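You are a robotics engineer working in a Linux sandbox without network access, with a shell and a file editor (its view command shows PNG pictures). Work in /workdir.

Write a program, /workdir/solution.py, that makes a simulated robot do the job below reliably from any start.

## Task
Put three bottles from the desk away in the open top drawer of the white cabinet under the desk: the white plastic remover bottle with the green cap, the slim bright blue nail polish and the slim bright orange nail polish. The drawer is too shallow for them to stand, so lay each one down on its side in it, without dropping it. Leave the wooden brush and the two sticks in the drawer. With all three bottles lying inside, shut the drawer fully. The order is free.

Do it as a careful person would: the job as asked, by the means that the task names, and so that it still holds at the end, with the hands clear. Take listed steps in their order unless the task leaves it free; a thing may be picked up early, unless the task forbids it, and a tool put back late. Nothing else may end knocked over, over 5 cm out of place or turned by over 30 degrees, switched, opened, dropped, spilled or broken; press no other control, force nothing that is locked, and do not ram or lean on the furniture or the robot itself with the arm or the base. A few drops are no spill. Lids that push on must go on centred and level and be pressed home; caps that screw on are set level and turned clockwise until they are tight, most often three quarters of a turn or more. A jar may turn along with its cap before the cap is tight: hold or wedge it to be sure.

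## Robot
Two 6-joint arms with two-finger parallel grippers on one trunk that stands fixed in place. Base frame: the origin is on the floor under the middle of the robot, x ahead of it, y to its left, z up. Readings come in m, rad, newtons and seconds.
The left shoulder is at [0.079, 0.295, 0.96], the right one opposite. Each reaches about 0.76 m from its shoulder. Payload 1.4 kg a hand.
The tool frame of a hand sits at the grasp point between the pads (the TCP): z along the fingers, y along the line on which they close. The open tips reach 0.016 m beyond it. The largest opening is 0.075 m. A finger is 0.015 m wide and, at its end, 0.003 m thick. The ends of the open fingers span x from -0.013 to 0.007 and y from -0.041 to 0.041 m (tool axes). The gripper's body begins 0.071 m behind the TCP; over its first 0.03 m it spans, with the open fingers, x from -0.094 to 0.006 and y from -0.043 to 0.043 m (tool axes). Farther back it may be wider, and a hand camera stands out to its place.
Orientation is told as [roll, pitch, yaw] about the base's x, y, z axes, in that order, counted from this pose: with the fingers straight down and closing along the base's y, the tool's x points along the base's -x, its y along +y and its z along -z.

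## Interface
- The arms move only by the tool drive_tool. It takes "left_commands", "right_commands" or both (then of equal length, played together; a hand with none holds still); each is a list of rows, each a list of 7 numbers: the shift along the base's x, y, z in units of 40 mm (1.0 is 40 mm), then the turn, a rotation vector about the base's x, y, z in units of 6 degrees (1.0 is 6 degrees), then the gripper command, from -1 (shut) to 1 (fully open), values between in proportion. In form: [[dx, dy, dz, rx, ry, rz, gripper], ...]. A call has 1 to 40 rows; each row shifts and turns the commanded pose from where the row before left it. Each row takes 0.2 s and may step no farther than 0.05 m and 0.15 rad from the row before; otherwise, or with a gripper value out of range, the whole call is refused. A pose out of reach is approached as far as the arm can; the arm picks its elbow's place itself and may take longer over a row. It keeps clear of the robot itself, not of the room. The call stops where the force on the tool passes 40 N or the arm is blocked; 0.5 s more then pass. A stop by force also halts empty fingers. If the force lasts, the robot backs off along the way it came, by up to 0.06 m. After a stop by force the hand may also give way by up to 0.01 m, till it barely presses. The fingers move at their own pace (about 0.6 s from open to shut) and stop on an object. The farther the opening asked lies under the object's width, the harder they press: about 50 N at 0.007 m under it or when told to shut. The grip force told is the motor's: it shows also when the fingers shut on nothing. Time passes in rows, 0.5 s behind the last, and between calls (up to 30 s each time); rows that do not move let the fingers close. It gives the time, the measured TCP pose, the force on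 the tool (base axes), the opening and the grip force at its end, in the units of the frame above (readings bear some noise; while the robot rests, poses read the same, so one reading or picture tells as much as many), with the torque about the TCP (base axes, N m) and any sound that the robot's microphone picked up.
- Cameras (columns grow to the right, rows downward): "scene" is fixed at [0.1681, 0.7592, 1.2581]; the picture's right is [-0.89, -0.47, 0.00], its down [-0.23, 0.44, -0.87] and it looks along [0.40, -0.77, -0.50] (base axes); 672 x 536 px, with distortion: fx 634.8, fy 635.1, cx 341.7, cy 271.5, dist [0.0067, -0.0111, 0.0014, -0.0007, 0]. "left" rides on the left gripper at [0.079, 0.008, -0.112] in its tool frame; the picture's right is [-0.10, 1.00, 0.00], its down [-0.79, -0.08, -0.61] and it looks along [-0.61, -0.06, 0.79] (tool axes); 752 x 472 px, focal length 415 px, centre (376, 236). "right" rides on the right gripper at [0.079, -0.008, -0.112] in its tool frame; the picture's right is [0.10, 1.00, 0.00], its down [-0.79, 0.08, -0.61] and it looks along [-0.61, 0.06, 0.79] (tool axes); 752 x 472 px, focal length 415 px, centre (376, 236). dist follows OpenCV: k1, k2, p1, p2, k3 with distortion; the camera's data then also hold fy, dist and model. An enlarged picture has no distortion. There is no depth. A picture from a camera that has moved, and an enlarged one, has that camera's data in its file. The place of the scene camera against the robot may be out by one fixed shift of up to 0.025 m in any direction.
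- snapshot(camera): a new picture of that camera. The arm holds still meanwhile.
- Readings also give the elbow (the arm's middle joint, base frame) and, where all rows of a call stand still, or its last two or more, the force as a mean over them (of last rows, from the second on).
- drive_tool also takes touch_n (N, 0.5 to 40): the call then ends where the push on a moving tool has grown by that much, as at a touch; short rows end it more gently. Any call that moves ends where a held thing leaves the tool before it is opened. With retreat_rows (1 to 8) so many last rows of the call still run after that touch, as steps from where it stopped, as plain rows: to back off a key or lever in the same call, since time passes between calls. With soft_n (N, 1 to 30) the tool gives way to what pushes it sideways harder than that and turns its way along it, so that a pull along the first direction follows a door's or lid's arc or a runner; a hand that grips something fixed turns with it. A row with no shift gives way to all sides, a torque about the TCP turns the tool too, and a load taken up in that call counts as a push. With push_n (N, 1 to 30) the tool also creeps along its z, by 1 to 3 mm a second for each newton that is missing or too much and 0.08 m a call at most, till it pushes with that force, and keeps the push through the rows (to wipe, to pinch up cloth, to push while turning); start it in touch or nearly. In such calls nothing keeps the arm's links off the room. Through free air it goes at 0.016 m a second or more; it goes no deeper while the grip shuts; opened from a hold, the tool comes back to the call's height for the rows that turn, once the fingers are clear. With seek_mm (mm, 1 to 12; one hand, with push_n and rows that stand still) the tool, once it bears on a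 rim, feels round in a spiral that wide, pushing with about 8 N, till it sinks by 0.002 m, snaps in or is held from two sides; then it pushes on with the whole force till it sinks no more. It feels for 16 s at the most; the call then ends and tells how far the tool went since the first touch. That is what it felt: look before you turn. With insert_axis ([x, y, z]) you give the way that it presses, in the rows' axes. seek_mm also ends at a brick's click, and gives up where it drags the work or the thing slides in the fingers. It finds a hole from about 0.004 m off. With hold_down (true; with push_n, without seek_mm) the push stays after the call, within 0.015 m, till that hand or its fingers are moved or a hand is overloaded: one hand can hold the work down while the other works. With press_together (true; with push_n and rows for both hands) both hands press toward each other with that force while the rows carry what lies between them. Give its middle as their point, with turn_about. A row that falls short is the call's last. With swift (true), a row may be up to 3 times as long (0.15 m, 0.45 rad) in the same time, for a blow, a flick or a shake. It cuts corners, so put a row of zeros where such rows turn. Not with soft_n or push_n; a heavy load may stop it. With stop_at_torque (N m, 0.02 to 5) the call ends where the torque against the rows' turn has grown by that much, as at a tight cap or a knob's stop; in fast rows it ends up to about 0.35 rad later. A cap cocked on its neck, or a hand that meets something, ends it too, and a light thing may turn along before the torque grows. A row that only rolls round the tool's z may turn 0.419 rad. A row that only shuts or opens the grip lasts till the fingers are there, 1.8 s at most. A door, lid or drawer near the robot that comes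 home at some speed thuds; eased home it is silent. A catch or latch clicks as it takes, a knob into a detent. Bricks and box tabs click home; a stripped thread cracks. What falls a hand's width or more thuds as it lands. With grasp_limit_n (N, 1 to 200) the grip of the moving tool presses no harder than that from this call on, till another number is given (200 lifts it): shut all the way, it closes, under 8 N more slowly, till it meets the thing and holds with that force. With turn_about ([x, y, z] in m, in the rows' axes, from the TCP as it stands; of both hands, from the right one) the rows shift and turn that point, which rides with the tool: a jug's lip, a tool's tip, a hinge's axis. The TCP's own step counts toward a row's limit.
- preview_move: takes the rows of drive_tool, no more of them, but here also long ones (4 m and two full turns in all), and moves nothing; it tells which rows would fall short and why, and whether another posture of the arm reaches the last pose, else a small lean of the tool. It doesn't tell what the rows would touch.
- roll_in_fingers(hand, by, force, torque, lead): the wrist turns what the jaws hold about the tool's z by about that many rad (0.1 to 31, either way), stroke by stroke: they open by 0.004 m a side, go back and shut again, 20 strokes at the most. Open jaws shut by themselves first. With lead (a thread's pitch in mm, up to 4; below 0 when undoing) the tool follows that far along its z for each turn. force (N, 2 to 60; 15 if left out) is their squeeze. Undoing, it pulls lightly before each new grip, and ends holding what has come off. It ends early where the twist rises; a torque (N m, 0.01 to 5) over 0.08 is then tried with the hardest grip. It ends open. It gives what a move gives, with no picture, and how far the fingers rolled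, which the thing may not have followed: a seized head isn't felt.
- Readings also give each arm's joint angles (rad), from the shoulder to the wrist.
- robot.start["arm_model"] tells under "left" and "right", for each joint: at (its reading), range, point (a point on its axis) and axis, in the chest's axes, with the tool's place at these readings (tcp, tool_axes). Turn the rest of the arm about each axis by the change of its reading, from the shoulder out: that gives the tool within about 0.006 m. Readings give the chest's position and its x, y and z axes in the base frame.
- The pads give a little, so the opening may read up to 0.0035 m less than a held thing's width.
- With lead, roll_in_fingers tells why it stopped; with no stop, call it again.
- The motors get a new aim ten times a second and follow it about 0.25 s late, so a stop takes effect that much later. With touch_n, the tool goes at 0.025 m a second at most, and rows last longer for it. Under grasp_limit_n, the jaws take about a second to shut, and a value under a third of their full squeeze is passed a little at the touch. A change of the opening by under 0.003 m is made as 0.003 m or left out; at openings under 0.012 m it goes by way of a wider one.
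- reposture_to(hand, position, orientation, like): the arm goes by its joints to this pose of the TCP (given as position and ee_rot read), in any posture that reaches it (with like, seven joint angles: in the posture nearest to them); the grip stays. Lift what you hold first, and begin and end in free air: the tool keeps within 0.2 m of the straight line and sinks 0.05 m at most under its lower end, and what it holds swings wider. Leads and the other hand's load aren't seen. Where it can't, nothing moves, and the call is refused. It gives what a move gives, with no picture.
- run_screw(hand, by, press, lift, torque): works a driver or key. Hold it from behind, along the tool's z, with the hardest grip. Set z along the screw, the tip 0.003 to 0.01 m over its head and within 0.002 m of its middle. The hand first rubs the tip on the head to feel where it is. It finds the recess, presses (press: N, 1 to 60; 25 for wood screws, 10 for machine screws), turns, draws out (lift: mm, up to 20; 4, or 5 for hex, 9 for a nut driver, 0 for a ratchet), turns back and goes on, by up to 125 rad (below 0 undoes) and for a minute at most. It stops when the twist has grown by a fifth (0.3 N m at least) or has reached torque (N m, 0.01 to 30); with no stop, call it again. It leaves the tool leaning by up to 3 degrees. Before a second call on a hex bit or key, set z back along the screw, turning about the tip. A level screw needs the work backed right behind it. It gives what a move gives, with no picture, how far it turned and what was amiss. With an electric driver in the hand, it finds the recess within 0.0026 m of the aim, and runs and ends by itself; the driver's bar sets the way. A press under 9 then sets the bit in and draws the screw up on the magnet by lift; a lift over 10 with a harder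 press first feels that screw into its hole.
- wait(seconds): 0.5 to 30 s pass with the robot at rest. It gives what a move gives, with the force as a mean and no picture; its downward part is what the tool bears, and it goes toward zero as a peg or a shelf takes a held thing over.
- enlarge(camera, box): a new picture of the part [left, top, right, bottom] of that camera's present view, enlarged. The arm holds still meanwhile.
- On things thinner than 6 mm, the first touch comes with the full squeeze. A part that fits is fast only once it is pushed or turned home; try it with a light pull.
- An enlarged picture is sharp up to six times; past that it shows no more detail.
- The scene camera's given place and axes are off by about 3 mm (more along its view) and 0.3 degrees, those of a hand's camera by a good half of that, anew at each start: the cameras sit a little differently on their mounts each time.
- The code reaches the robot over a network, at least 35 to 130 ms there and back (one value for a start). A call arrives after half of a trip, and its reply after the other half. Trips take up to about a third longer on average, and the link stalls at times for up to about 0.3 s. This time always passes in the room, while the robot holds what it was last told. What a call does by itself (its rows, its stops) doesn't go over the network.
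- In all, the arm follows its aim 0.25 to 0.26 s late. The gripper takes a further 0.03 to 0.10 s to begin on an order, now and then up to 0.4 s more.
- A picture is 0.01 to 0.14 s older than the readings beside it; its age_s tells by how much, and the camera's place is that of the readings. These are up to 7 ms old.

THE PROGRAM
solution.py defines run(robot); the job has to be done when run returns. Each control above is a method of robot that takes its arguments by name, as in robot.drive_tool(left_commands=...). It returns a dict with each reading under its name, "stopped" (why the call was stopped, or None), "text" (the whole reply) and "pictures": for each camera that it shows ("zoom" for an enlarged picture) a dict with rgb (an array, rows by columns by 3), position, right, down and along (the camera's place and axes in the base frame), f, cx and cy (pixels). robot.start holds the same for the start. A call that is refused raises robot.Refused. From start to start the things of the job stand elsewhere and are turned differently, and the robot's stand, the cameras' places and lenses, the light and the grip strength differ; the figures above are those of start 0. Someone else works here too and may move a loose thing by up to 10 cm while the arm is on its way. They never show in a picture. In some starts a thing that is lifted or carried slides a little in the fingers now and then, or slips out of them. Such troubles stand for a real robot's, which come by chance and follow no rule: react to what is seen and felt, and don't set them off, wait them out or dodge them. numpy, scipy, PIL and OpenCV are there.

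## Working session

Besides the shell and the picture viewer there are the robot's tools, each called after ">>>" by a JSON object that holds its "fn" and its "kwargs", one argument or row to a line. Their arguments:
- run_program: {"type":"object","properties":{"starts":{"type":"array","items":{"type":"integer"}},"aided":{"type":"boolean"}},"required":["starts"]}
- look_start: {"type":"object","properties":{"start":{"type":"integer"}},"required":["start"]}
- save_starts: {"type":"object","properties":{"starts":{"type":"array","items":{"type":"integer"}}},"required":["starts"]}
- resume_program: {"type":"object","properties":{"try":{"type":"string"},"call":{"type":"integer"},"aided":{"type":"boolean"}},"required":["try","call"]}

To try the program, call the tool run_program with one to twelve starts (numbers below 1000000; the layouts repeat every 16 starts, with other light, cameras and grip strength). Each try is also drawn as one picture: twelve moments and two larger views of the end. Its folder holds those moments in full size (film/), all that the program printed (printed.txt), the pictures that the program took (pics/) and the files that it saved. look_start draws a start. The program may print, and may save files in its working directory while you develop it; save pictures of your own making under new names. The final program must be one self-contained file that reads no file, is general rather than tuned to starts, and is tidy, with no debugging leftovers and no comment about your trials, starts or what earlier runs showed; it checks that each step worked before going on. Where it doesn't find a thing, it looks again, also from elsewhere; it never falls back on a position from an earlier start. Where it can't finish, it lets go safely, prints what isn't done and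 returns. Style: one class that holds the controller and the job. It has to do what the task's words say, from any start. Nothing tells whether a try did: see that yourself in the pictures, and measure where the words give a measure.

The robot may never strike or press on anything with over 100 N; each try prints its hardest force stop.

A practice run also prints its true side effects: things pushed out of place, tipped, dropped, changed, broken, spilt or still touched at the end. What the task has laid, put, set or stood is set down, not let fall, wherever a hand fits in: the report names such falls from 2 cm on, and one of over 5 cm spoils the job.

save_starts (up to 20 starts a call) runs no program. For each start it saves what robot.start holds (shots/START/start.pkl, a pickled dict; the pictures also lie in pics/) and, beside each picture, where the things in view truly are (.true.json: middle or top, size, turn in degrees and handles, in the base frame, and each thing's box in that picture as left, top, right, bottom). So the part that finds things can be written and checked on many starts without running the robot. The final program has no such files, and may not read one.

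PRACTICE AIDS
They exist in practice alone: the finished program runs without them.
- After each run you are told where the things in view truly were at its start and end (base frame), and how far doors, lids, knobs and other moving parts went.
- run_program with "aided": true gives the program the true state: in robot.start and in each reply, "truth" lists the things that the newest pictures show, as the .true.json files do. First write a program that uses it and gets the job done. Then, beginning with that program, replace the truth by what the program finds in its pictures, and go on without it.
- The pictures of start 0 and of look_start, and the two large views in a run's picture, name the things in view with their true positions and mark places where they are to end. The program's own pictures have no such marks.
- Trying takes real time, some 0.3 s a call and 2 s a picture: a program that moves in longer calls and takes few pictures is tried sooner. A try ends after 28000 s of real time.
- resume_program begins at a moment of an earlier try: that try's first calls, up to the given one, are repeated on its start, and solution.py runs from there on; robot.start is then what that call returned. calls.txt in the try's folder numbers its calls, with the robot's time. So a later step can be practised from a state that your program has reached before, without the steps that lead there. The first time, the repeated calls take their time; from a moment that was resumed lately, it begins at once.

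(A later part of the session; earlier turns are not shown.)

```bash
cd /workdir; cat src/e_plan.py src/f_move.py
```

```text
    # Planning.

    def grasp_margins(self, hand, bottle, ways, opening):
        """Clearance along each way to a bottle; fingertips may come near to what it lies on."""
        balls, solids = self.arm_balls(hand, ways, opening), self.room_solids(hand, without=bottle)
        margins = gap(balls, solids).min(axis=-1)
        if bottle.axis[2] < 0.7:
            clear = np.flatnonzero(margins > 0.001)
            balls[:, :, np.flatnonzero(hand_balls(hand, opening)[:, 2] > -0.012), 2] += 0.014
            margins[clear] = gap(balls[clear], solids).min(axis=-1)
        return margins

    def grasps(self, hand, bottle, least_margin=0.004):
        """Clear ways to take hold of a bottle by its body, each with its cost."""
        standing = bottle.axis[2] > 0.7
        slants = np.arange(45, 96, 5) if standing else np.r_[30:151:10, 210:331:10]
        spins = np.arange(-70, 71, 10) if standing else np.arange(-45, 46, 7.5)
        holds = bottle.holds if standing else bottle.middle + np.array([-0.15, 0, 0.15]) * bottle.middle
        openings = [bottle.opening, 2 * bottle.radius + 0.02]
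        slant, spin, hold, depth = (a.ravel() for a in np.meshgrid(
            np.radians(slants), np.radians(spins), holds, bottle.depths))
        heading = self.heading_to(hand, bottle.foot)
        inward = about(Z, heading) @ X if standing else -Z
        inward = unit(inward - bottle.axis * (inward @ bottle.axis))
        inward = rotated(about(bottle.axis, spin), inward)
        sine, cosine = np.sin(slant)[:, None], np.cos(slant)[:, None]
        z = np.abs(sine) * inward - cosine * bottle.axis
        x = -np.sign(sine) * cosine * inward - sine * bottle.axis
        axes = np.stack([x, np.cross(z, x), z], axis=-1)
        place = bottle.foot + hold[:, None] * bottle.axis - depth[:, None] * inward
        back = -0.075 * z if standing else 0.03 * Z - 0.05 * z
        way_in = self.line(hand, place, axes, back)
        lift = self.line(hand, place, axes, 0.025 * Z - 0.01 * z, 2)
        room = np.minimum(joint_room(way_in).min(axis=-1), joint_room(lift).min(axis=-1))
        reachable, found = np.flatnonzero(room > 0), []
        for opening in openings:
            margins = self.grasp_margins(hand, bottle, way_in[reachable], opening)
            for i, margin in zip(reachable, margins):
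                if margin > least_margin:
                    cost = (8 * shortfall(margin, 0.022) + 3 * shortfall(room[i], 0.35)
                            + 0.4 * spin[i] ** 2 + 12 * abs(hold[i] - bottle.middle)
                            + 60 * (depth[i] - bottle.depths[0]) + 25 * (openings[0] - opening)
                            + 40 * shortfall(FINGERTIP[2] - depth[i], 0.008))
                    found.append(SimpleNamespace(
                        hand=hand, bottle=bottle, place=place[i], axes=axes[i], back=back[i],
                        opening=opening, cost=cost, margin=margin,
                        slant=slant[i],
                        foot=(bottle.foot - place[i]) @ axes[i], axis=bottle.axis @ axes[i]))
        return sorted(found, key=lambda grasp: grasp.cost)

    def judge_beds(self, grasp, choices, solids, reserved):
        """Cost of laying the held bottle down at each (x, y, heading, tilt, lean)."""
        bottle, hand = grasp.bottle, grasp.hand
        x, y, heading, tilt, lean = choices.T
        down = unit(Z - grasp.axis * grasp.axis[2])
        held = np.stack([grasp.axis, np.cross(-down, grasp.axis), -down])
        axes = about(Z, heading) @ about(-Y, tilt) @ about(X, lean) @ held
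        axis = rotated(axes, grasp.axis)
        load = bottle_balls(bottle, grasp.foot, grasp.axis)
        opening = 2 * bottle.radius + 0.012
        gripper = hand_balls(hand, opening)
        tips = gripper[:, 2] > -0.012
        under = [(part[:, 3] - axes[:, 2] @ part[:, :3].T).max(axis=1)
                 for part in (load, gripper[tips], gripper[~tips])]
        place = np.c_[x, y, 0 * x] - rotated(axes, grasp.foot + grasp.axis * bottle.length / 2)
        place[:, 2] = FLOOR + np.maximum(under[0], under[1])
        foot = place + rotated(axes, grasp.foot)
        fall = foot[:, 2] + bottle.middle * axis[:, 2] - FLOOR - bottle.radius
        heel = place[:, 2] - under[2] - FLOOR
        rise = 0.035 * Z - 0.065 * axes[:, :, 2]
        way_out = self.line(hand, place, axes, rise, 4)
        sinking = np.clip(place[:, 2] - FLOOR - under[1], 0, fall + 0.004)
        way_out[:, 0] = self.joints_for(hand, place - sinking[:, None] * Z, axes)
        pressed = self.joints_for(hand, place - (sinking[:, None] + 0.008) * Z, axes)
        room = np.minimum(joint_room(way_out).min(axis=-1), joint_room(pressed))
        cost = (2 * shortfall(room, 0.3) + 90 * fall + 2 * tilt ** 2 + 2 * lean ** 2
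                + 3 * shortfall(heel, 0.015))
        cost[(room < 0) | (heel < 0.004) | (fall > 0.016)] = np.inf
        margin = np.zeros(len(cost))
        live = np.flatnonzero(np.isfinite(cost))
        lying = np.concatenate([place[live, None] + load[:, :3] @ transposed(axes[live]),
                                np.broadcast_to(load[:, 3:], (len(live), len(load), 1))], axis=-1)
        margin[live] = gap(lying, solids + reserved)
        for steps in (slice(0, 1), slice(1, None)):
            live = live[margin[live] > 0.002]
            balls = self.arm_balls(hand, way_out[live, steps], opening, load)
            margin[live] = np.minimum(margin[live], gap(balls, solids).min(axis=-1))
        cost = np.where(margin > 0.002, cost + 10 * shortfall(margin, 0.022), np.inf)
        return SimpleNamespace(cost=cost, margin=margin, fall=fall, place=place, axes=axes,
                               rise=rise, foot=foot, axis=axis)

    def bed_for(self, grasp, reserved, near=None):
        """The best place and pose in the drawer for a bottle that is held like this, or None."""
        solids = self.room_solids(grasp.hand, without=grasp.bottle, floor=FLOOR - 0.04)
        side = INNER_HALF - grasp.bottle.radius
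        low = np.array([INNER_FRONT - self.out + grasp.bottle.radius, -side, -7, 0, -0.62])
        high = np.array([-0.03, side, 7, 0.3, 0.62])
        if grasp.axis[2] > 0.3:
            low[3], high[3] = -high[3], 0
        spread = np.array([0.015, 0.02, 0.2, 0.1, 0.12])
        choices = np.zeros((0, 5))
        for _ in range(12):
            drawn = self.random.uniform(low, high, (4000, 5))
            usable = np.isfinite(self.judge_beds(grasp, drawn, solids, reserved).cost)
            choices = np.vstack([choices, drawn[usable]])
            if len(choices) > 25:
                break
        if near is not None:
            choices = np.vstack([choices, near + self.random.normal(size=(300, 5)) * spread / 3])
        if not len(choices):
            return None
        for scale in (1, 0.7, 0.5, 0.3, 0.15, 0):
            choices = np.clip(choices, low, high)
            cost = self.judge_beds(grasp, choices, solids, reserved).cost
            if near is not None:
                cost += np.minimum(0.1 * (((choices - near) / spread) ** 2).sum(axis=1), 1.5)
            best = choices[np.argsort(cost)[:min(12, np.isfinite(cost).sum())]]
            if not len(best):
                return None
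            noise = self.random.normal(size=(30, len(best), 5)) * spread
            choices = np.vstack([best, *(best + scale * noise)])
        judged = self.judge_beds(grasp, best[:1], solids, reserved)
        return SimpleNamespace(choice=best[0], **{k: v[0] for k, v in vars(judged).items()})

    def plan_for(self, bottle, reserved=()):
        """The cheapest pair of a grasp and a bed for this bottle, or None."""
        best, reserved = None, list(reserved)
        for hand in SIDE:
            change = 0.3 * (hand != self.hand)
            slants = {}
            for grasp in self.grasps(hand, bottle):
                slants.setdefault(grasp.slant, grasp)
            for grasp in sorted(slants.values(), key=lambda g: g.cost + abs(np.cos(g.slant)))[:5]:
                if best and grasp.cost + change + 0.4 > best.cost:
                    continue
                bed = self.bed_for(grasp, reserved)
                if bed and (best is None or grasp.cost + bed.cost + change < best.cost):
                    best = SimpleNamespace(grasp=grasp, bed=bed, reserved=reserved,
                                           cost=grasp.cost + bed.cost + change)
        return best

    # Moving.

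    def send(self, hand, path, **options):
        """Command these joint angles, one set a row. Gives whether all of them were played."""
        for first in range(0, len(path), 40):
            place, axes = chain(hand, np.vstack([self.aim[hand], path[first:first + 40]]))[-1]
            turns = Rotation.from_matrix(axes[1:] @ transposed(axes[:-1])).as_rotvec(degrees=True)
            grip = np.full(len(turns), np.clip(2 * self.opening[hand] / WIDE_OPEN - 1, -1, 1))
            rows = np.c_[np.diff(place, axis=0) / 0.04, turns / 6, grip]
            self.reading = self.robot.drive_tool(**{hand + "_commands": rows.tolist()}, **options)
            if self.reading["stopped"] or "out of reach" in self.reading["text"]:
                self.aim[hand], self.strain[hand] = self.joints(hand), np.zeros(6)
                return False
            for q in path[first:first + 40]:
                strain = self.strain[hand] + q - self.aim[hand]
                self.aim[hand], self.strain[hand] = q, np.clip(strain, -JOINT_STICK, JOINT_STICK)
        return True

    def play(self, hand, path, speed, lead=1.0):
        """Move the joints as the path tells, starting and ending gently, at about that speed.

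        A joint sticks till its aim leads it by some strain; that is added, times lead.
        """
        path = spaced(np.vstack([self.joints(hand), path]), 0.01)
        place, axes = chain(hand, path)[-1]
        turns = Rotation.from_matrix(axes[1:] @ transposed(axes[:-1])).magnitude()
        steps = np.maximum(np.linalg.norm(np.diff(place, axis=0), axis=1), 0.27 * turns)
        way = np.r_[0, np.cumsum(steps + 1e-9)]
        pace = np.minimum(np.arange(1, 4 + way[-1] / (0.2 * speed)), 3)
        pace = np.minimum(pace, pace[::-1])
        stations = np.r_[0, np.cumsum(pace)] / pace.sum() * way[-1]
        path = np.stack([np.interp(stations, way, q) for q in path.T], axis=1)
        strain, aims = self.strain[hand], []
        offset = self.aim[hand] - lead * strain - path[0]
        for q, step in zip(path[1:], np.diff(path, axis=0)):
            strain = np.clip(strain + np.clip(6 * step, -0.012, 0.012), -JOINT_STICK, JOINT_STICK)
            aims.append(q + offset + lead * strain)
        return self.send(hand, np.array(aims))

    def ease_off(self, hand, aim, strain):
        """Stop pressing on something: go back to an earlier aim."""
        self.send(hand, spaced([self.aim[hand], aim], 0.04))
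        self.strain[hand] = strain

    def set_fingers(self, hand, opening, **options):
        self.opening[hand] = opening
        self.send(hand, np.tile(self.aim[hand], (2, 1)), **options)

    def check_motion(self, done):
        """Raise a setback if the held bottle has gone or something has stopped the arm."""
        grasp = self.grip
        if grasp and self.reading[grasp.hand + "_opening"] < grasp.bottle.cap[0][1]:
            self.end_grip()
            raise Setback(f"the {grasp.bottle.name} slipped out of the fingers")
        if not done and self.reading["stopped"]:
            raise Setback(f"the arm was stopped: {self.reading['stopped']}")

    def settle(self, hand, q, tolerance):
        """The joints are soft and stick, so aim beyond what is missing till the tool is there."""
        place, axes = self.tool(hand, q)
        unloaded, misses = (self.aim[hand], self.strain[hand]), []
        for lead in (1, 1, 0.6, 0.4, 0.3, 0.2):
            now, now_axes = self.tool(hand)
            twist = Rotation.from_matrix(axes @ now_axes.T).magnitude()
            if max(np.linalg.norm(place - now), 0.1 * twist) < tolerance:
                return
            misses.append(place - now)
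            if len(misses) > 2 and min(misses[-3:] @ unit(misses[-1])) > max(tolerance, 0.007):
                self.ease_off(hand, *unloaded)
                raise Setback("something is in the way of the arm")
            self.check_motion(self.play(hand, q, 0.1, lead))

    def reach(self, hand, place, axes):
        """Joint angles for a pose; where the arm is a little short, for one that much nearer."""
        q = self.line(hand, place, axes, 0.006 * unit(self.shoulder(hand) - place), 7)
        usable = q[joint_room(q) > -0.04]
        if not len(usable):
            raise Setback("the place is out of reach")
        return usable[0]

    def slide(self, hand, place, axes, speed=0.05, tolerance=0.002):
        """Go straight to a pose nearby."""
        goal = self.reach(hand, place, axes)
        (start, start_axes), (place, axes) = self.tool(hand), self.tool(hand, goal)
        share = np.linspace(0, 1, 8)[1:, None]
        turns = turn(share * Rotation.from_matrix(axes @ start_axes.T).as_rotvec())
        path = self.joints_for(hand, start + share * (place - start), turns @ start_axes)
        self.check_motion(self.play(hand, path[path[:, 2] > 0], speed))
        self.settle(hand, goal, tolerance)

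    def route(self, hand, goal):
        """A curve in the joints to the goal that keeps clear of everything."""
        start, grasp = self.joints(hand), self.grip
        load = grasp and bottle_balls(grasp.bottle, grasp.foot, grasp.axis)
        opening = max(self.reading[hand + "_opening"], self.opening[hand])
        solids = self.room_solids(hand, without=grasp and grasp.bottle)
        s = (1 - np.cos(np.linspace(0, np.pi, 24)))[:, None] / 2
        shapes = 4 * s * (1 - s) * np.c_[1 + 0 * s, 4 * s - 2]

        def judge(bends):
            q = start + s * (goal - start) + shapes @ bends
            balls = self.arm_balls(hand, q, opening, load)
            clear = gap(balls, solids)
            strides = np.linalg.norm(np.gradient(balls[..., ::9, :3], axis=1), axis=-1).max(axis=-1)
            toll = 1 + 12 * shortfall(clear, 0.055) + 20 * shortfall(joint_room(q) + 0.1, 0.12)
            if grasp:
                x, y, _ = self.tool(hand, q)[0].transpose(2, 0, 1)
                aside = np.maximum(np.abs(y) - INNER_HALF, INNER_FRONT - self.out - x)
                toll += 10 * np.clip(np.minimum(aside, DESK_EDGE - x) + 0.02, 0, 0.1)
            least = min(0.015, clear[0, [0, -1]].min() - 0.003)
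            return (strides * toll).sum(axis=1) + 100 * np.maximum(least - clear.min(axis=1), 0), q, clear

        for boldness in (1, 1, 1.5, 2, 2.5):
            best = np.zeros((1, 2, 6))
            for width in (0.35, 0.25, 0.15, 0.1, 0.06, 0.04):
                noise = self.random.normal(size=(48, 2, 6)) * self.random.random((48, 1, 1))
                noise *= [[boldness * width], [boldness * width / 2]]
                bends = np.vstack([best, np.resize(best, noise.shape) + noise])
                cost, paths, clear = judge(bends)
                best = bends[np.argsort(cost)[:4]]
            path, clear = paths[cost.argmin()], clear[cost.argmin()]
            if clear[-1] > -0.005 and clear.min() > min(0.012, clear[[0, -1]].min() - 0.004):
                return path
        raise Setback("there is no clear way for the arm")

    def travel(self, hand, place, axes, tolerance=0.004):
        """Go to a pose, round whatever is in the way."""
        self.leave_posture(hand, self.reach(hand, place, axes) - self.joints(hand))
        goal = self.reach(hand, place, axes)
        self.check_motion(self.play(hand, self.route(hand, goal), 0.1 if self.grip else 0.13))
        self.settle(hand, goal, tolerance)

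    def park(self, hand):
        self.travel(hand, *self.tool(hand, self.parked(hand)), 0.03)

    def use(self, hand):
        """Make room for this hand by parking the other."""
        if hand != self.hand:
            self.park(OTHER[hand])
            self.hand = hand

    def look_at(self, hand, target, distance, pitch, aside=0.0):
        """Take a picture of a point with the hand's camera, the fingers clear of the view."""
        offset, lens = self.mounts[hand]
        sight = lens @ unit(np.array([0, -0.33, 1]))
        swing, tilt, scale = (a.ravel() for a in np.meshgrid(
            np.linspace(-0.6, 0.6, 9), np.linspace(-0.3, 0.3, 5), (0.85, 1, 1.15)))
        axes = tool_axes(self.heading_to(hand, target) / 2 + aside + swing, pitch + tilt)
        place = target - rotated(axes, offset + distance * scale[:, None] * sight)
        q = self.joints_for(hand, place, axes)
        clear = gap(self.arm_balls(hand, q, WIDE_OPEN), self.room_solids(hand))
        cost = (swing ** 2 + 3 * tilt ** 2 + 2 * np.abs(scale - 1) + 5 * shortfall(clear, 0.06)
                + shortfall(joint_room(q), 0.25))
        cost[(clear < 0.025) | (joint_room(q) < 0)] = np.inf
        if not np.isfinite(cost.min()):
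            return None
        self.opening[hand] = WIDE_OPEN
        self.travel(hand, place[cost.argmin()], axes[cost.argmin()], 0.03)
        return self.look(hand)
```

```bash
cd /workdir; cat src/g_job.py; cat tools/dev.py; cat tools/build.sh; ls runs; sed -n 70,118p src/b_sight.py
```

```text
    # The steps of the job.

    def stowed(self, bottle):
        """Whether the bottle was last seen lying on its side inside the drawer."""
        if bottle.foot is None:
            return False
        x, y, z = (bottle.foot + np.outer([0, bottle.length], bottle.axis)).T
        return (abs(bottle.axis[2]) < 0.3 and z.max() < FLOOR + bottle.radius + 0.02
                and np.abs(y).max() < INNER_HALF + 0.005 and x.min() > INNER_FRONT - self.out - 0.005)

    def get_bearings(self):
        """Find the furniture with all cameras, and check that by a look into the drawer."""
        pictures = self.robot.start["pictures"]
        for _ in range(4):
            views = {camera: self.view_of(camera, picture) for camera, picture in pictures.items()}
            if self.find_furniture(views):
                for camera in (*SIDE, "scene"):
                    self.paint(views[camera])
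                    self.update_bottles(views[camera])
                    if camera in SIDE:
                        self.update_contents(views[camera])
                self.use(min(SIDE, key=lambda hand: np.linalg.norm(self.shoulder(hand)[:2])))
                view = self.look_into_drawer()
                if view and view.merit > 25:
                    return
                self.whites, self.contents, self.hand = {}, [], None
                for bottle in self.bottles:
                    bottle.foot = None
            for hand in SIDE:
                place = [0.29, 0.2 * SIDE[hand], 0.99] + self.random.uniform(-0.02, 0.02, 3)
                self.play(hand, solve_joints(hand, place, TOOL_DOWN), 0.1)
            pictures = {camera: self.robot.snapshot(camera=camera)["pictures"][camera]
                        for camera in pictures}
        raise Setback("the desk and the open drawer were not found")

    def look_into_drawer(self):
        return self.look_at(self.hand, np.array([-self.out / 2 - 0.01, 0, FLOOR]), 0.5, 0)

    def change_to(self, hand):
        """Go on with this hand; one that has been waiting takes its bearings on the drawer first."""
        if hand != self.hand:
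            self.use(hand)
            self.look_into_drawer()

    def survey(self, hand):
        """Look into the drawer and over the desk, and search on for any bottle not seen."""
        self.use(hand)
        middle = np.array([-self.out / 2 - 0.01, 0, FLOOR])
        places = [(middle, 0.5, 0, 0)]
        places += [(np.array([0.06, y, DESK_TOP + 0.03]), 0.36, 0.45, aside)
                   for y, aside in ((0, 0), (0.15, 0.4), (-0.15, -0.4), (0, 0.7), (0, -0.7))]
        places += [(middle + [0.12, y, 0], 0.4, 0.35, 0) for y in (0.08, -0.08)]
        missing = {bottle.name for bottle in self.bottles}
        for i, place in enumerate(places):
            view = self.look_at(hand, *place)
            views = [view] if view else []
            if i < 2:
                views.insert(0, self.look("scene"))
            for view in views:
                missing -= self.update_bottles(view)
                if view.camera == hand:
                    self.update_contents(view)
            if not missing:
                return
        for bottle in self.bottles:
            if bottle.name in missing:
                bottle.foot = None

    def next_plan(self):
        """Plan for the bottle nearest to the robot, and keep a bed free for the largest one."""
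        waiting = sorted((b for b in self.bottles if b.foot is not None and not self.stowed(b)),
                         key=lambda bottle: bottle.foot[0])
        largest = max(waiting, key=lambda bottle: bottle.length, default=None)
        self.planning, best, reserved = True, None, []
        if len(waiting) > 1 and largest.length > POLISH["length"]:
            everything = self.bottles
            self.bottles = [b for b in everything if self.stowed(b)]
            plan = self.plan_for(largest)
            self.bottles = everything
            if plan:
                bed, reach = plan.bed, plan.bed.axes[:, 1] * (largest.radius + 0.018)
                reserved = [rod(bed.foot, bed.foot + largest.length * bed.axis, largest.radius + 0.004),
                            rod(bed.place - reach, bed.place + reach, 0.015)]
        for bottle in waiting:
            kept = [] if bottle is largest else reserved
            plan = self.plan_for(bottle, kept) or (kept and self.plan_for(bottle))
            if plan and (best is None or plan.cost < best.cost):
                best = plan
            if best and best.cost < 4:
                break
        self.planning = False
        return best

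    def lookout(self, grasp):
        """Joint angles just short of a grasp, tipped down till the camera sees over the desk's edge."""
        tipped = max(grasp.slant - 1.08, 0) if grasp.bottle.axis[2] > 0.7 else 0
        turns = about(unit(np.cross(Z, -grasp.back)), np.linspace(0, tipped, 5))
        q = self.joints_for(grasp.hand, grasp.place + turns @ grasp.back, turns @ grasp.axes)
        clear = gap(self.arm_balls(grasp.hand, q, grasp.opening), self.room_solids(grasp.hand))
        usable = (joint_room(q) > 0) & (clear > min(0.02, clear[0] - 0.002))
        return q[max(np.flatnonzero(usable), default=0)]

    def aim_again(self, grasp, leeway):
        """Look at the bottle, and give a grasp that suits it now and is much like this one."""
        hand, bottle = grasp.hand, grasp.bottle
        view = self.look(hand)
        expected = self.in_sight(view, bottle) > 0.4
        if bottle.name not in self.update_bottles(view) and expected:
            raise Setback(f"the {bottle.name} is no longer where it was")

        def change(new):
            twist = np.arccos(min((np.trace(new.axes @ grasp.axes.T) - 1) / 2, 1))
            return twist + 10 * np.linalg.norm(new.foot - grasp.foot) + 15 * abs(new.opening - grasp.opening)

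        alike = [new for new in self.grasps(hand, bottle, least_margin=0.001)
                 if change(new) + 12 * np.linalg.norm(new.place - grasp.place) < leeway]
        if not alike:
            raise Setback(f"the {bottle.name} cannot be taken as planned")
        grasp = min(alike, key=lambda new: new.cost + 6 * change(new))
        self.opening[hand] = grasp.opening
        return grasp

    def take(self, grasp):
        """Close in on the bottle, looking three times on the way, then grip and lift it."""
        hand, bottle = grasp.hand, grasp.bottle
        self.opening[hand] = grasp.opening
        self.travel(hand, *self.tool(hand, self.lookout(grasp)), 0.008)
        grasp = self.aim_again(grasp, 1.5)
        self.travel(hand, grasp.place + grasp.back, grasp.axes)
        for leeway, shares in ((0.45, [0.5]), (0.25, [0.2, 0])):
            grasp = self.aim_again(grasp, leeway)
            for share in shares:
                self.slide(hand, grasp.place + share * grasp.back, grasp.axes)
        self.set_fingers(hand, 0, grasp_limit_n=bottle.force)
        self.reading = self.robot.wait(seconds=0.5)
        if not 0.8 < self.reading[hand + "_opening"] / (2 * bottle.radius) < 1.12:
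            raise Setback(f"the fingers did not close on the {bottle.name}")
        place, axes = self.tool(hand)
        grasp.foot = (bottle.foot - place) @ axes * [1, 0, 1]
        grasp.axis = unit(bottle.axis @ axes * [1, 0, 1])
        grasp.place, grasp.axes, self.grip = place, axes, grasp
        self.slide(hand, place + 0.025 * Z - 0.01 * axes[:, 2], axes, tolerance=0.006)

    def set_down(self, place, axes, rise):
        """Lower the held bottle till it rests, ease it out of the fingers and rise."""
        hand, bottle = self.grip.hand, self.grip.bottle
        self.slide(hand, place + 0.4 * rise, axes, tolerance=0.003)
        self.slide(hand, place + 0.014 * Z, axes, tolerance=0.003)
        stalls = 0
        while stalls < 2:
            now = self.tool(hand)[0]
            if now[2] < place[2] - 0.02:
                raise Setback("the bottle found nothing to rest on")
            if stalls == 0:
                unloaded = self.aim[hand], self.strain[hand]
            lower = np.r_[(place[:2] + now[:2]) / 2, now[2] - 0.006]
            self.check_motion(self.play(hand, self.reach(hand, lower, axes), 0.05))
            stalls = stalls + 1 if now[2] - self.tool(hand)[0][2] < 0.0025 else 0
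        self.ease_off(hand, *unloaded)
        self.spread[3, 3] += 0.004 ** 2
        if self.tool(hand)[0][2] > place[2] + 0.014:
            raise Setback(f"something is in the way of the {bottle.name}")
        self.set_fingers(hand, 0, grasp_limit_n=3)
        self.end_grip()
        self.set_fingers(hand, 2 * bottle.radius + 0.012)
        place, axes = self.tool(hand)
        self.slide(hand, place + rise, axes, tolerance=0.01)

    def lay_down(self, plan):
        """Carry the held bottle over its bed, check bed and grip there, and set it down."""
        grasp, hand = self.grip, self.grip.hand
        bed = plan.bed
        for _ in range(4):
            self.travel(hand, bed.place + bed.rise, bed.axes, 0.006)
            view = self.look(hand)
            self.update_grip(view)
            self.update_bottles(view)
            self.update_contents(view)
            old = bed
            bed = self.bed_for(grasp, plan.reserved, old.choice) or self.bed_for(grasp, [], old.choice)
            if bed is None:
                raise Setback(f"there is no room for the {grasp.bottle.name}")
            if np.linalg.norm(bed.place - old.place) < 0.025 and np.trace(bed.axes @ old.axes.T) > 2.9:
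                self.set_down(bed.place, bed.axes, bed.rise)
                return
        raise Setback(f"the {grasp.bottle.name} does not stay put in the fingers")

    def back_off(self):
        """After a setback, put back what is held, open the fingers and draw the hand away."""
        hand, grasp = self.hand, self.grip
        if grasp:
            self.travel(hand, grasp.place + 0.04 * Z, grasp.axes)
            self.set_down(grasp.place, grasp.axes, grasp.back)
            return
        if self.reading[hand + "_opening"] < 0.055:
            self.set_fingers(hand, min(self.reading[hand + "_opening"] + 0.02, WIDE_OPEN))
        place, axes = self.tool(hand)
        way = self.line(hand, place, axes, 0.02 * Z - 0.05 * axes[:, 2])
        clear = gap(self.arm_balls(hand, way, self.opening[hand]), self.room_solids(hand))
        if clear[0] < 0.03 and clear[-1] > clear[0] and joint_room(way).min() > 0:
            self.slide(hand, *self.tool(hand, way[-1]), tolerance=0.02)

    def stow_bottles(self):
        """Survey, plan and put one bottle away, round after round, till a survey shows all inside."""
        hand, setbacks, troubled = self.hand, 0, False
        for _ in range(16):
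            try:
                if troubled:
                    self.back_off()
                self.survey(hand)
                if all(map(self.stowed, self.bottles)):
                    return
                plan = self.next_plan()
                hand = plan.grasp.hand if plan else OTHER[hand]
                if plan is None:
                    raise Setback("no bottle that is left can be seen and reached")
                self.change_to(hand)
                self.take(plan.grasp)
                self.lay_down(plan)
                setbacks, troubled = 0, False
            except Setback as setback:
                setbacks, troubled = setbacks + 1, True
                if setbacks == 7:
                    raise
                print(f"Trying again: {setback}.")
        raise Setback("the bottles do not stay put")

    def plan_push(self, hand):
        """Where to set the shut fingertips on the drawer's face, and how to turn the hand on the way."""
        start = max(self.out, 0.01)
        outs = np.r_[start + STAND_OFF, np.linspace(start, 0, 6), -0.02]
        solids = fixed_solids() + outer_solids() + self.robot_solids(hand)
        tips = np.flatnonzero(hand_balls(hand, 0)[:, 2] > -0.03)

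        def joints_at(choice, out):
            share = np.clip(1 - out / start, 0, 1)[:, None]
            angles = choice[..., None, 1:4] * (1 - share) + choice[..., None, 4:] * share
            axes = tool_axes(*np.moveaxis(angles, -1, 0))
            tip = np.stack(np.broadcast_arrays(-out, choice[..., :1], PUSH_HEIGHT), axis=-1)
            return self.joints_for(hand, tip - rotated(axes, FINGERTIP), axes)

        def judge(choices):
            q = joints_at(choices, outs)
            room = joint_room(q).min(axis=1)
            live = np.flatnonzero(room > 0)
            balls = self.arm_balls(hand, q[live, :-1], 0)
            on_drawer = balls + np.minimum(outs[:-1], start)[:, None, None] * [1, 0, 0, 0]
            clear = np.minimum(gap(np.delete(balls, tips, axis=2), solids),
                               gap(np.delete(on_drawer, tips, axis=2), drawer_solids(0))).min(axis=1)
            ahead = (on_drawer[:, :, tips, 0] * (on_drawer[:, :, tips, 2] < PANEL_TOP + 0.01)).max(axis=(1, 2))
            square = self.tool(hand, q[live])[1][..., 0, 2].mean(axis=1)
            cost = np.full(len(choices), np.inf)
            cost[live] = (8 * shortfall(clear, 0.025) + 3 * shortfall(room[live], 0.4) + 100 * ahead
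                          + 4 * np.abs(choices[live, 0]) + 2 * shortfall(square, 0.9)
                          + 0.2 * ((choices[live, 1:4] - choices[live, 4:]) ** 2).sum(axis=1)
                          + 100 * (clear < 0.006))
            return cost

        low, high = np.array([[-0.17, -1.3, -0.2, -1.8, -1, 0.4, -1.8], [0.17, 1.3, 1.2, 1.8, 1, 1.4, 1.8]])
        choices = self.random.uniform(low, high, (4000, 7))
        for scale in (0.15, 0.1, 0.07, 0.04, 0.02, 0.01, 0):
            cost = judge(choices)
            best = choices[np.argsort(cost)[:12]]
            noise = self.random.normal(size=(25, 12, 7)) * (high - low) * scale
            choices = np.clip(np.vstack([best, *(best + noise)]), low, high)
        return SimpleNamespace(hand=hand, cost=cost.min(), start=outs[0],
                               joints_at=lambda out: joints_at(best[0], np.atleast_1d(out)))

    def move_drawer(self, out):
        """Note that the drawer, with all that is in it, has been pushed to this place."""
        shift = (self.out - out) * X
        for box in self.contents:
            box.centre = box.centre + shift
        for bottle in filter(self.stowed, self.bottles):
            bottle.foot = bottle.foot + shift
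        self.state[3] = out
        self.spread[3, 3] += 0.005 ** 2

    def push_drawer(self, force):
        """Push the drawer slowly by its face, and press it home with about that force."""
        self.planning = True
        push = min((self.plan_push(hand) for hand in SIDE), key=lambda push: push.cost)
        self.planning = False
        if push.cost > 100:
            raise Setback("no hand can reach to shut the drawer")
        hand = push.hand
        self.change_to(hand)
        self.set_fingers(hand, 0, grasp_limit_n=20)
        self.travel(hand, *self.tool(hand, push.joints_at(push.start)[0]))
        self.look(hand)
        self.settle(hand, push.joints_at(self.out + STAND_OFF)[0], 0.004)

        def tip_out():
            place, axes = self.tool(hand)
            return -(place + axes @ FINGERTIP)[0]

        reached, idle = tip_out(), 0
        while idle < 0.06:
            stride = np.clip(reached / 3, 0.0025, 0.06)
            path = push.joints_at(np.linspace(reached, reached - stride, 5))
            done = self.play(hand, path[1:] + 0.7 * (self.joints(hand) - path[0]), 0.05)
            before, reached = reached, tip_out()
            idle = idle + stride if before - reached < 0.2 * stride else 0
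            if "click" in str(self.reading.get("heard")):
                force = min(force, 10)
            resistance = -about(Z, self.state[2])[:, 0] @ self.reading[hand + "_ft_force"]
            if not done or resistance > (force if reached < 0.008 else 30):
                break
        self.move_drawer(np.clip(reached, 0, self.out))
        way_back = push.joints_at(np.linspace(reached, min(reached + 0.09, push.start + 0.02), 5))
        way_back += np.linspace(1, 0, 5)[:, None] * (self.joints(hand) - way_back[0])
        self.check_motion(self.play(hand, way_back, 0.06))

    def shut_drawer(self):
        """Push, harder each time, till a picture shows the drawer's face flush with the cabinet."""
        for force in (18, 25, 30, 30):
            try:
                self.push_drawer(force)
            except Setback as setback:
                print(f"Trying again: {setback}.")
                self.back_off()
            for pitch in (0.3, 0):
                view = self.look_at(self.hand, np.array([-self.out, 0, PANEL_TOP]), 0.3, pitch)
                if view and view.merit and self.out < 0.003:
                    self.shut = True
                    return
        raise Setback("the drawer does not shut fully")

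    def leave_off(self):
        """Set down whatever is still held, and take the hand away."""
        for _ in range(3):
            try:
                if self.grip or not self.shut:
                    self.back_off()
                self.park(self.hand)
                return
            except (Setback, self.robot.Refused) as setback:
                print(f"Could not take the hand away: {setback}.")

    def run(self):
        try:
            self.get_bearings()
            self.stow_bottles()
            self.shut_drawer()
        except (Setback, self.robot.Refused) as setback:
            print(f"Giving up: {setback}.")
        if self.hand:
            self.leave_off()
        for bottle in self.bottles:
            if not self.stowed(bottle):
                print(f"Not done: the {bottle.name} is not known to lie in the drawer.")
        if not self.shut:
            print("Not done: the drawer is not shut.")


def run(robot):
    BottleJob(robot).run()


# ---- development harness ----
import pickle, time, traceback
np.set_printoptions(precision=1, suppress=True, linewidth=220)
_LOG = open("log.txt", "a")
_T0 = time.time()
_NAMES = {'orange nail polish': 'tangerine nail polish', 'blue nail polish': 'cobalt nail polish', 'remover bottle': 'polish remover bottle'}
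_REC = []
def say(*a):
    print(*a, file=_LOG, flush=True)
class Spy:
    def __init__(s, robot):
        s.r = robot; s.start = robot.start; s.Refused = robot.Refused; s.n = 0; s.pics = 0; s.truth = {}; s.job = None
    def __getattr__(s, name):
        def call(**kw):
            r = getattr(s.r, name)(**kw); s.n += 1
            if name in ('snapshot', 'enlarge'): s.pics += 1; s.last = r
            if r.get('truth'):
                t = r['truth']
                s.truth = t
            if name == 'drive_tool':
                h = 'left' if 'left_commands' in kw else 'right'; J = s.job
                old = J.reading; J.reading = r; p, R = J.tool(h); q = J.joints(h); J.reading = old
                rows = np.array(kw[h + '_commands'])
                odd = {k: v for k, v in r.items() if k not in ('text', 'pictures', 'truth', 'clock') and not k.startswith(('left_', 'right_', 'chest')) and 'joints allow' not in k and 'so far' not in k and v}
                say(f"   #{s.n} t{r['clock']:.0f} {h[0]} n{len(rows)} d", rows[:, :3].sum(0) * 40, 'at', p * 1000, 'F', r[h + '_ft_force'], f"op {r[h + '_opening'] * 1000:.1f} g{r[h + '_gripper_force']}", {k: v for k, v in kw.items() if 'commands' not in k} or '', odd or '')
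            return r
        return call
def _wrap(name, after=None, before=None):
    f = getattr(BottleJob, name)
    def g(self, *a, **k):
        if before: before(self, *a, **k)
        t = time.time(); r = f(self, *a, **k)
        if after: after(self, r, time.time() - t, *a, **k)
        return r
    setattr(BottleJob, name, g)
def _fit(f):
    return 'none' if not f else f"{'S' if f.axis[2] > .7 else 'L'} l{f.likeness:.2f}/{f.in_sight:.2f} r{f.rating:.2f} s{f.share:.2f} {f.foot * 1000} {np.round(f.axis * 100).astype(int)}"
def _plan(p):
    if not p: return 'NONE'
    g, b = p.grasp, p.bed
    return f"{g.bottle.name} {g.hand} cost {p.cost:.2f} slant {np.degrees(g.slant):.0f} foot {g.foot * 1000} op {g.opening:.3f} gm {g.margin * 1000:.0f} | " + _bed(b)
def _bed(b):
    return 'NO BED' if not b else f"bed {b.choice[:2] * 1000} hd {(np.degrees(b.choice[2]) + 180) % 360 - 180:.0f} tilt {np.degrees(b.choice[3]):.0f} lean {np.degrees(b.choice[4]):.0f} m {b.margin * 1000:.0f} fall {b.fall * 1000:.0f} place {b.place * 1000}"
def _looked(J, v, dt, cam):
    f = J.last_fit; R = J.robot
    say(f"  LOOK {cam} pic{R.pics} ({dt:.1f}s) merit {v.merit:.0f}", f and f"hits {f.hits:.0f} share {f.share:.2f} prior {f.unknowns@f.unknowns/2:.1f}", 'out', round(J.out * 1000, 1), 'tool moved', (J.tool(cam)[0] - J._before) * 1000 if cam in SIDE else '')
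    _REC.append(dict(n=R.pics, cam=cam, pic={k: x for k, x in R.last['pictures'][cam].items() if k != 'rgb'}, state=J.state.copy(), spread=J.spread.copy(), slack=v.slack, reading={k: x for k, x in J.reading.items() if k not in ('pictures', 'truth')}, truth=R.last.get('truth'), whites=dict(J.whites), mounts=J.mounts, prior=J._prior,
                     bottles=[(b.foot, b.axis) for b in J.bottles], grip=J.grip and (J.grip.bottle.name, J.grip.foot, J.grip.axis), contents=[vars(c) for c in J.contents]))
def _prelook(J, cam):
    J._before = J.tool(cam)[0] if cam in SIDE else 0; J._prior = (J.state.copy(), J.spread.copy())
_wrap('look', _looked, _prelook)
_FITS = []
_fe = fit_edges
def fit_edges(view, model, guess, reaches):
    f = _fe(view, model, guess, reaches)
    if f and len(reaches) == 5: _FITS.append(f)
    return f
_wrap('register', lambda J, r, dt, v: setattr(J, 'last_fit', max(_FITS, key=lambda f: f.merit, default=None)), lambda J, v: _FITS.clear())
_wrap('fit_bottle', lambda J, r, dt, *a, **k: r and J.last_fits.append(r))
_clear = lambda J, *a: setattr(J, 'last_fits', [])
_wrap('confirm_bottle', lambda J, r, dt, v, b: J.last_fits and say('     ', b.name[:4], 'CONF ' + _fit(r) if r else 'unconf ' + ' / '.join(map(_fit, J.last_fits))), _clear)
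_wrap('update_grip', None, _clear)
_wrap('find_bottle', lambda J, r, dt, v, b: r and say('     ', b.name[:4], 'OK ' + _fit(r)), _clear)
_wrap('update_grip', lambda J, r, dt, v: say('      grip', _fit(J.last_fits and J.last_fits[0]), 'now', J.grip.foot * 1000, np.round(J.grip.axis * 100)), lambda J, v: say('      grip was', J.grip.foot * 1000, np.round(J.grip.axis * 100)))
_wrap('update_contents', lambda J, r, dt, v: say('      contents', ' '.join(f"{c.centre[:2] * 1000}{c.half * 2000}" for c in J.contents)))
_wrap('next_plan', lambda J, r, dt: say(f'PLAN ({dt:.0f}s)', _plan(r)))
_wrap('bed_for', lambda J, r, dt, g, res, near=None: near is not None and say('  REBED', _bed(r)))
_wrap('route', lambda J, r, dt, h, goal: say(f'  route {h} ({dt:.1f}s) to', J.tool(h, goal)[0] * 1000, 'q', np.round(np.degrees(goal)), 'clear', np.round(gap(J.arm_balls(h, r, J.reading[h + '_opening']), J.room_solids(h, without=J.grip and J.grip.bottle))[[0, 3, 6, 9, 12, 15, 18, 21, 23]] * 1000)))
_wrap('plan_push', lambda J, r, dt, h: say(f'PUSH {h} ({dt:.1f}s) cost {r.cost:.2f}'))
_wrap('slide', None, lambda J, h, p, R, **k: say('  slide to', p * 1000))
for _n in ('survey', 'take', 'lay_down', 'set_down', 'back_off', 'push_drawer'):
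    _wrap(_n, None, lambda J, *a, _n=_n, **k: say(f'{_n.upper()} real {time.time() - _T0:.0f}s'))
_JL = []
_wrap('send', lambda J, r, dt, h, path, **k: _JL.append((h, J._a0, path, J._q0, J.joints(h), bool(J.grip), r, J.robot.n)), lambda J, h, path, **k: (setattr(J, '_a0', J.aim[h].copy()), setattr(J, '_q0', J.joints(h))))
_print = print
def print(*a, **k):
    if 'file' not in k: say('PRINT', *a)
    _print(*a, **k)
def run(robot):
    spy = Spy(robot); J = spy.job = BottleJob(spy)
    try: J.run()
    except Exception: print(traceback.format_exc()[-900:])
    finally:
        pickle.dump(_REC, open('rec.pkl', 'wb')); pickle.dump(_JL, open('joints.pkl', 'wb')); say('END real', round(time.time() - _T0), 'state', J.state[:4] * 1000)
#!/bin/bash
# build.sh [dev]: assemble solution.py from src
cd /workdir; cat src/[a-y]_*.py > job.py
if [ "$1" = dev ]; then cat job.py ${2:-tools/dev.py} > solution.py; else cp job.py solution.py; fi
002_start0
003_start1
004_start1
005_start2
005_start4
005_start8
006_start1
008_start1
009_start2
010_start0
010_start4
010_start5
010_start6
011_start4
011_start5
011_start6
011_start7
012_start18
012_start19
012_start24
012_start25
012_start26
012_start27
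012_start28
012_start29
012_start30
012_start31
013_start13
013_start15
013_start20
013_start22
013_start8
013_start9
014_start32
014_start33
014_start34
014_start35
014_start36
014_start37
014_start38
014_start39
014_start42
014_start43
014_start44
014_start46
017_start123462
017_start1600
017_start2407
017_start250011
017_start3018
017_start320002
017_start48017
017_start565
017_start64008
017_start777769
017_start7779
017_start910004
    for angle in np.arange(12) * np.pi / 12:
        c, s = np.float32(np.cos(angle)), np.float32(np.sin(angle))
        across = np.linalg.norm(c * view.gx + s * view.gy, axis=2)
        along = np.linalg.norm(c * view.gy - s * view.gx, axis=2)
        strength = np.maximum(across - 2 * along - 0.003, 0)
        strength = strength / (strength + 0.015) * view.free
        maps.append(cv2.GaussianBlur(strength, (0, 0), blur)
                    - cv2.GaussianBlur(strength, (0, 0), 4 * blur))
    return np.array(maps)


def edge_scores(view, maps, pixels, normals):
    direction = np.round(np.arctan2(normals[..., 1], normals[..., 0]) * 12 / np.pi).astype(int)
    row, column, shown = cells(view, pixels)
    return maps[direction % 12, row, column] * shown


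def nearest_edges(view, pixels, normals, grain, reach):
    """The edge next to each pixel, within reach grains along its normal, and how clear it is."""
    steps = np.arange(-reach - 1, reach + 1.01, 0.5)
    along = np.arange(-3, 3.1, 1.5)[:, None] * (normals[:, ::-1] * [-1, 1])[:, None, None]
    strides = normals * grain[:, None]
    grid = pixels[:, None, None] + steps[:, None, None] * strides[:, None, None] + along
    flat = grid.reshape(len(grid), -1, 2).astype(np.float32)
    slope = sum(cv2.remap(part, flat, None, cv2.INTER_LINEAR, borderMode=cv2.BORDER_REPLICATE)
                * normals[:, i, None, None] for i, part in enumerate((view.gx, view.gy)))
    slope = np.linalg.norm(slope.reshape(grid.shape[:3] + (3,)).mean(axis=2), axis=-1)
    before, middle, after = slope[:, :-2], slope[:, 1:-1], slope[:, 2:]
    peak = (middle >= before) & (middle > after)
    merit = peak * middle / (middle + 0.02) * np.exp(-0.5 * (steps[1:-1] / (0.6 * reach)) ** 2)
    best = np.arange(len(pixels)), merit.argmax(axis=1)
    a, b, c = before[best], middle[best], after[best]
    offset = steps[1:-1][best[1]] + np.clip((a - c) / np.minimum(a - 2 * b + c, -1e-9), -1, 1) / 4
    return pixels + offset[:, None] * strides, np.clip((b - 0.004) / (b + 0.01), 0, 1) * peak[best]


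def fit_edges(view, model, guess, reaches):
    """Fit a wire model to a picture, or give None if too little of it shows.

    The unknowns have a standard normal prior. model(unknowns) gives the camera, the edge
    points, their tangents, and the solids that may hide them.
    """
    nudges = np.vstack([0 * guess, 1e-3 * np.eye(len(guess))])
    for reach in reaches:
        camera, points, tangents, solids = model(guess)
        pixels, normals = project_edges(view, camera, points, tangents)
        seen = cells(view, pixels)[2] & ~hidden(camera[0], points, solids)
        if seen.sum() < 12:
            return None
```

```bash
cd /workdir; ls runs/017_start1600; head -c 5000 runs/017_start1600/log.txt | cut -c1-260; ls shots | tr '\n' ' '; cat tools/init.py
```

```text
calls.txt
film
film.png
joints.pkl
log.txt
pics
printed.txt
rec.pkl
solution.py
      oran OK S l0.57/0.64 r1.50 s0.71 [  1.5 -39.1 739.8] [  0   0 100]
      contents [-78.6 150.5][ 24. 100.  36.] [-199.6  147.5][ 30. 106.  36.] [-165.6   32.7][43.2 96.9 36. ] [-132.3 -112.7][  6.9 100.9  12. ] [-166.3 -114.6][ 7.1 98.7 12. ]
      contents [-132.3 -112.7][  6.9 100.9  12. ] [-166.3 -114.6][ 7.1 98.7 12. ] [-320.6  102.5][120.  20.  36.] [-181.2   62.8][ 50.2 113.4  36. ] [-315.6  -61.5][196.  30.  36.] [-142.3  -93.2][  6.8 106.8  12. ] [-178.9  -96.4][  6.8 107.2  12. ]
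      oran CONF S l1.00/1.00 r2.73 s0.65 [  2.3 -39.3 739.6] [  0   0 100]
      oran OK S l1.00/1.00 r2.72 s0.64 [  1.9 -39.5 739.9] [  0   0 100]
      blue OK S l0.94/1.00 r2.59 s0.59 [  53.3 -105.9  739.7] [  0   0 100]
      remo OK S l1.00/1.00 r2.14 s0.60 [ 90.6  54.1 739. ] [  0   0 100]
SURVEY real 92s
  route right (4.5s) to [-359.9 -473.4  998.3] q [  9. -17. 115.  77.  -0.   0.] clear [135. 136. 138. 120. 100.  85.  77.  58.  55.]
   #1 t27 r n12 d [ -36.4 -202.1   21.7] at [-360.7 -473.6  998.7] F [3.2, 2.9, 3.2] op 74.9 g0.0  
  route left (4.3s) to [-277.7   21.4  849.1] q [-16.  15. 119.  48.   3.  -8.] clear [197. 198. 196. 180. 155. 134. 123. 110. 108.]
   #2 t31 l n11 d [   8.1  -50.9 -181.9] at [-278.5   20.9  848.2] F [-0.9, 0.5, 0.1] op 74.9 g0.0  
  LOOK left pic1 (7.9s) merit 18 hits 120 share 0.45 prior 0.6 out 364.6 tool moved [0.3 3.4 0.8]
  LOOK scene pic2 (7.6s) merit 18 hits 215 share 0.42 prior 0.0 out 364.4 tool moved 
      oran CONF S l1.00/1.00 r2.73 s0.65 [  2.4 -39.2 739.6] [  0   0 100]
      oran OK S l1.00/1.00 r2.69 s0.64 [  2.6 -39.4 739.7] [  0   0 100]
      blue CONF S l0.97/1.00 r2.61 s0.60 [  53.9 -106.   739.6] [  0   0 100]
      blue OK S l0.95/1.00 r2.59 s0.59 [  54.  -106.1  739.5] [  0   0 100]
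      remo CONF S l0.99/1.00 r2.16 s0.55 [ 90.3  54.1 739.5] [  0   0 100]
      remo OK S l0.99/1.00 r2.13 s0.59 [ 90.6  54.5 739.1] [  0   0 100]
      contents [-132.3 -112.7][  6.9 100.9  12. ] [-320.6  102.5][120.  20.  36.] [-315.6  -61.5][196.  30.  36.] [-186.4  142.5][ 40. 160.  36.] [-166.5   22.9][45.1 96.9 36. ] [-305.4  -68.5][102.  38.  36.] [-308.4 -144.5][38. 48. 36.] [-86.3 136.9][28.8  8
PLAN (24s) orange nail polish left cost 0.40 slant 80 foot [29.2  0.   7.2] op 0.062 gm 21 | bed [-231.5  -42.6] hd -79 tilt 3 lean 0 m 23 fall 2 place [-233.3  -33.2  506.6]
TAKE real 184s
  route left (4.0s) to [-59.3 -68.2 804.9] q [-32.  41. 110. -15. -45. -36.] clear [108. 105. 102. 109.  89.  60.  54.  53.  52.]
   #5 t51 l n17 d [222.8 -88.1 -53.3] at [-59.6 -68.8 805.1] F [0.3, -0.8, 2.1] op 62.1 g0.1  
  LOOK left pic3 (6.6s) merit 9 hits 72 share 0.82 prior 1.2 out 364.5 tool moved [ 1.1  4.  -1.1]
      oran CONF S l0.94/1.00 r2.01 s0.76 [  3.5 -48.6 741.7] [  0   0 100]
      oran OK S l0.94/1.00 r2.03 s0.76 [  2.6 -49.  741.8] [  0   0 100]
      blue CONF S l0.86/0.98 r1.80 s0.75 [  56.3 -111.9  741.7] [  0   0 100]
      blue OK S l0.86/0.98 r1.80 s0.75 [  56.3 -111.9  741.7] [  0   0 100]
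      remo CONF S l0.69/0.75 r1.45 s0.59 [ 80.   42.3 745.5] [  0   0 100]
  route left (2.4s) to [-65.6 -80.  784.7] q [-38.  54. 117. -59. -58. -19.] clear [39. 42. 47. 46. 47. 47. 47. 38. 36.]
   #7 t61 l n8 d [ -6.6 -17.7 -19.1] at [-64.8 -79.7 785.5] F [-0.7, -0.5, 2.8] op 62.1 g0.0  
  LOOK left pic4 (5.0s) merit 9 hits 69 share 0.82 prior 0.3 out 364.5 tool moved [-0.4  0.5  3.3]
      oran CONF S l0.79/1.00 r1.71 s0.86 [ -2.3 -51.3 741.8] [  0   0 100]
      oran OK S l0.83/1.00 r1.79 s0.85 [ -4.4 -52.1 741. ] [  0   0 100]
      blue CONF S l0.75/0.89 r1.61 s0.84 [  53.1 -114.1  742.7] [  0   0 100]
      blue OK S l0.75/0.89 r1.61 s0.83 [  52.3 -114.1  742.5] [  0   0 100]
      remo CONF S l0.53/0.58 r1.31 s0.73 [ 68.2  35.8 739.5] [  0   0 100]
  slide to [-37.9 -67.1 778.3]
   #9 t68 l n7 d [32.3 10.9 -7.9] at [-37.7 -66.  779.6] F [-1.9, 1.6, 2.7] op 62.1 g0.0  
  LOOK left pic5 (4.2s) merit 9 hits 60 share 0.68 prior 0.0 out 364.5 tool moved [-0.1 -0.   0.2]
      oran CONF S l0.71/0.87 r1.59 s0.86 [ -3.7 -50.7 740.5] [  0   0 100]
      oran OK S l0.71/0.87 r1.58 s0.86 [ -4.3 -51.  740.2] [  0   0 100]
      blue CONF S l0.43/0.51 r1.06 s0.88 [  52.3 -112.5  741.7] [  0   0 100]
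      remo CONF S l0.45/0.50 r1.04 s0.77 [ 67.6  37.1 738.4] [  0   0 100]
  slide to [-19.  -57.6 773.1]
   #11 t76 l n6 d [17.6  8.9 -8.8] at [-19.1 -57.1 772.6] F [-3.2, 1.4, 3.2] op 62.1 g0.0  
  slide to [ -5.5 -51.5 770.5]
   #12 t77 l n5 d [13.6  5.3 -2.2] at [ -5.3 -52.1 770.9] F [-2.9, 0.6, 2.6] op 62.1 g0.1  
   #13 t81 l n2 d [0. 0. 0.] at [ -5.2 -52.1 769.4] F [-1.2, 0.7, 2.1] op 25.0 g14.4 {'grasp_limit_n': 18} 
  slide to [-14.2 -56.1 796.2]
   #15 t84 l n6 d [-9.9 -6.5 36.4] at [-16.6 -55.  792.2] F [3.2, -0.4, -4.0] op 25.0 g14.7  
LAY_DOWN real 308s
  route left (1.9s) to [-231.8  -41.2  606.1] q [-34.  67. 100.  19.  -3.  44.] clear [41. 50. 59. 74. 58. 82. 84. 81. 7
0 1 10 11 12 13 14 15 16 17 18 19 2 20 200 201 202 203 204 205 206 207 208 209 21 210 211 212 213 214 215 216 217 218 219 22 220 221 222 223 224 225 226 227 228 229 23 230 231 232 233 234 235 236 237 238 239 24 240 2407 241 242 243 244 245 246 247 248 249 25 250 251 252 253 254 255 256 257 258 259 26 27 28 29 3 30 31 32 320002 37 38 4 5 6 7 777769 8 9 from offline import *
for i in map(int,sys.argv[1:]):
    T=setup(i);s=load(i)[0];J=BottleJob(SimpleNamespace(start=s));t=time.time()
    V={c:J.view_of(c,p) for c,p in s['pictures'].items()};ok=J.find_furniture(V);e=(J.state[:4]-T.state[:4])*1000
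    print(i,int(ok),*(f'{x:.0f}' for x in e),'BAD' if abs(e[3])>3 or abs(e[:2]).max()>15 or not ok else '',round(time.time()-t),flush=True)
```

>>> {"fn": "save_starts", "kwargs": {
  "starts": [1600]
}}

```text
shots/1600: start.pkl, pics/000_scene.true.json, pics/000_right.true.json, pics/000_left.true.json
```

```bash
cd /workdir; export OMP_NUM_THREADS=1 OPENBLAS_NUM_THREADS=1; tools/build.sh dev; cd tools; python init.py 1600; grep -h "LOOK" ../runs/017_start*/log.txt | awk '{print}' | head -0; for r in ../runs/017_*; do echo $r $(grep -m1 LOOK $r/log.txt | cut -c1-100); done
```

```text
1600 1 -0 2 3 0  28
../runs/017_start123462 LOOK right pic1 (7.3s) merit 39 hits 281 share 0.72 prior 0.4 out 299.7 tool moved [-2.1 -1.2 -1.
../runs/017_start1600 LOOK left pic1 (7.9s) merit 18 hits 120 share 0.45 prior 0.6 out 364.6 tool moved [0.3 3.4 0.8]
../runs/017_start2407 LOOK left pic1 (7.0s) merit 0 hits 116 share 0.42 prior 1.9 out 387.4 tool moved [0. 0. 0.]
../runs/017_start250011 LOOK left pic1 (6.1s) merit 42 hits 299 share 0.83 prior 0.4 out 299.8 tool moved [-1.3 2.7 -0.7]
../runs/017_start3018 LOOK right pic1 (5.9s) merit 38 hits 270 share 0.71 prior 0.4 out 299.5 tool moved [-0.4 -1.5 -0.9
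../runs/017_start320002 LOOK left pic1 (5.1s) merit 0 hits 110 share 0.42 prior 0.7 out 355.7 tool moved [0. 0. 0.]
../runs/017_start48017 LOOK left pic1 (7.3s) merit 40 hits 291 share 0.80 prior 1.2 out 300.0 tool moved [5.2 2. 3.2]
../runs/017_start565 LOOK right pic1 (6.5s) merit 40 hits 304 share 0.77 prior 2.1 out 300.6 tool moved [ 6.6 -3. 3.9
../runs/017_start64008 LOOK left pic1 (4.9s) merit 38 hits 304 share 0.81 prior 3.2 out 300.1 tool moved [5.5 8.5 2.8]
../runs/017_start777769 LOOK left pic1 (9.3s) merit 42 hits 296 share 0.82 prior 0.6 out 299.5 tool moved [-0.6 3.5 0.9]
../runs/017_start7779 LOOK left pic1 (6.1s) merit 43 hits 304 share 0.82 prior 0.6 out 300.1 tool moved [ 0.8 4.3 -3.4]
../runs/017_start910004 LOOK left pic1 (5.1s) merit 43 hits 303 share 0.82 prior 0.2 out 300.2 tool moved [1.9 0.3 1.7]
```

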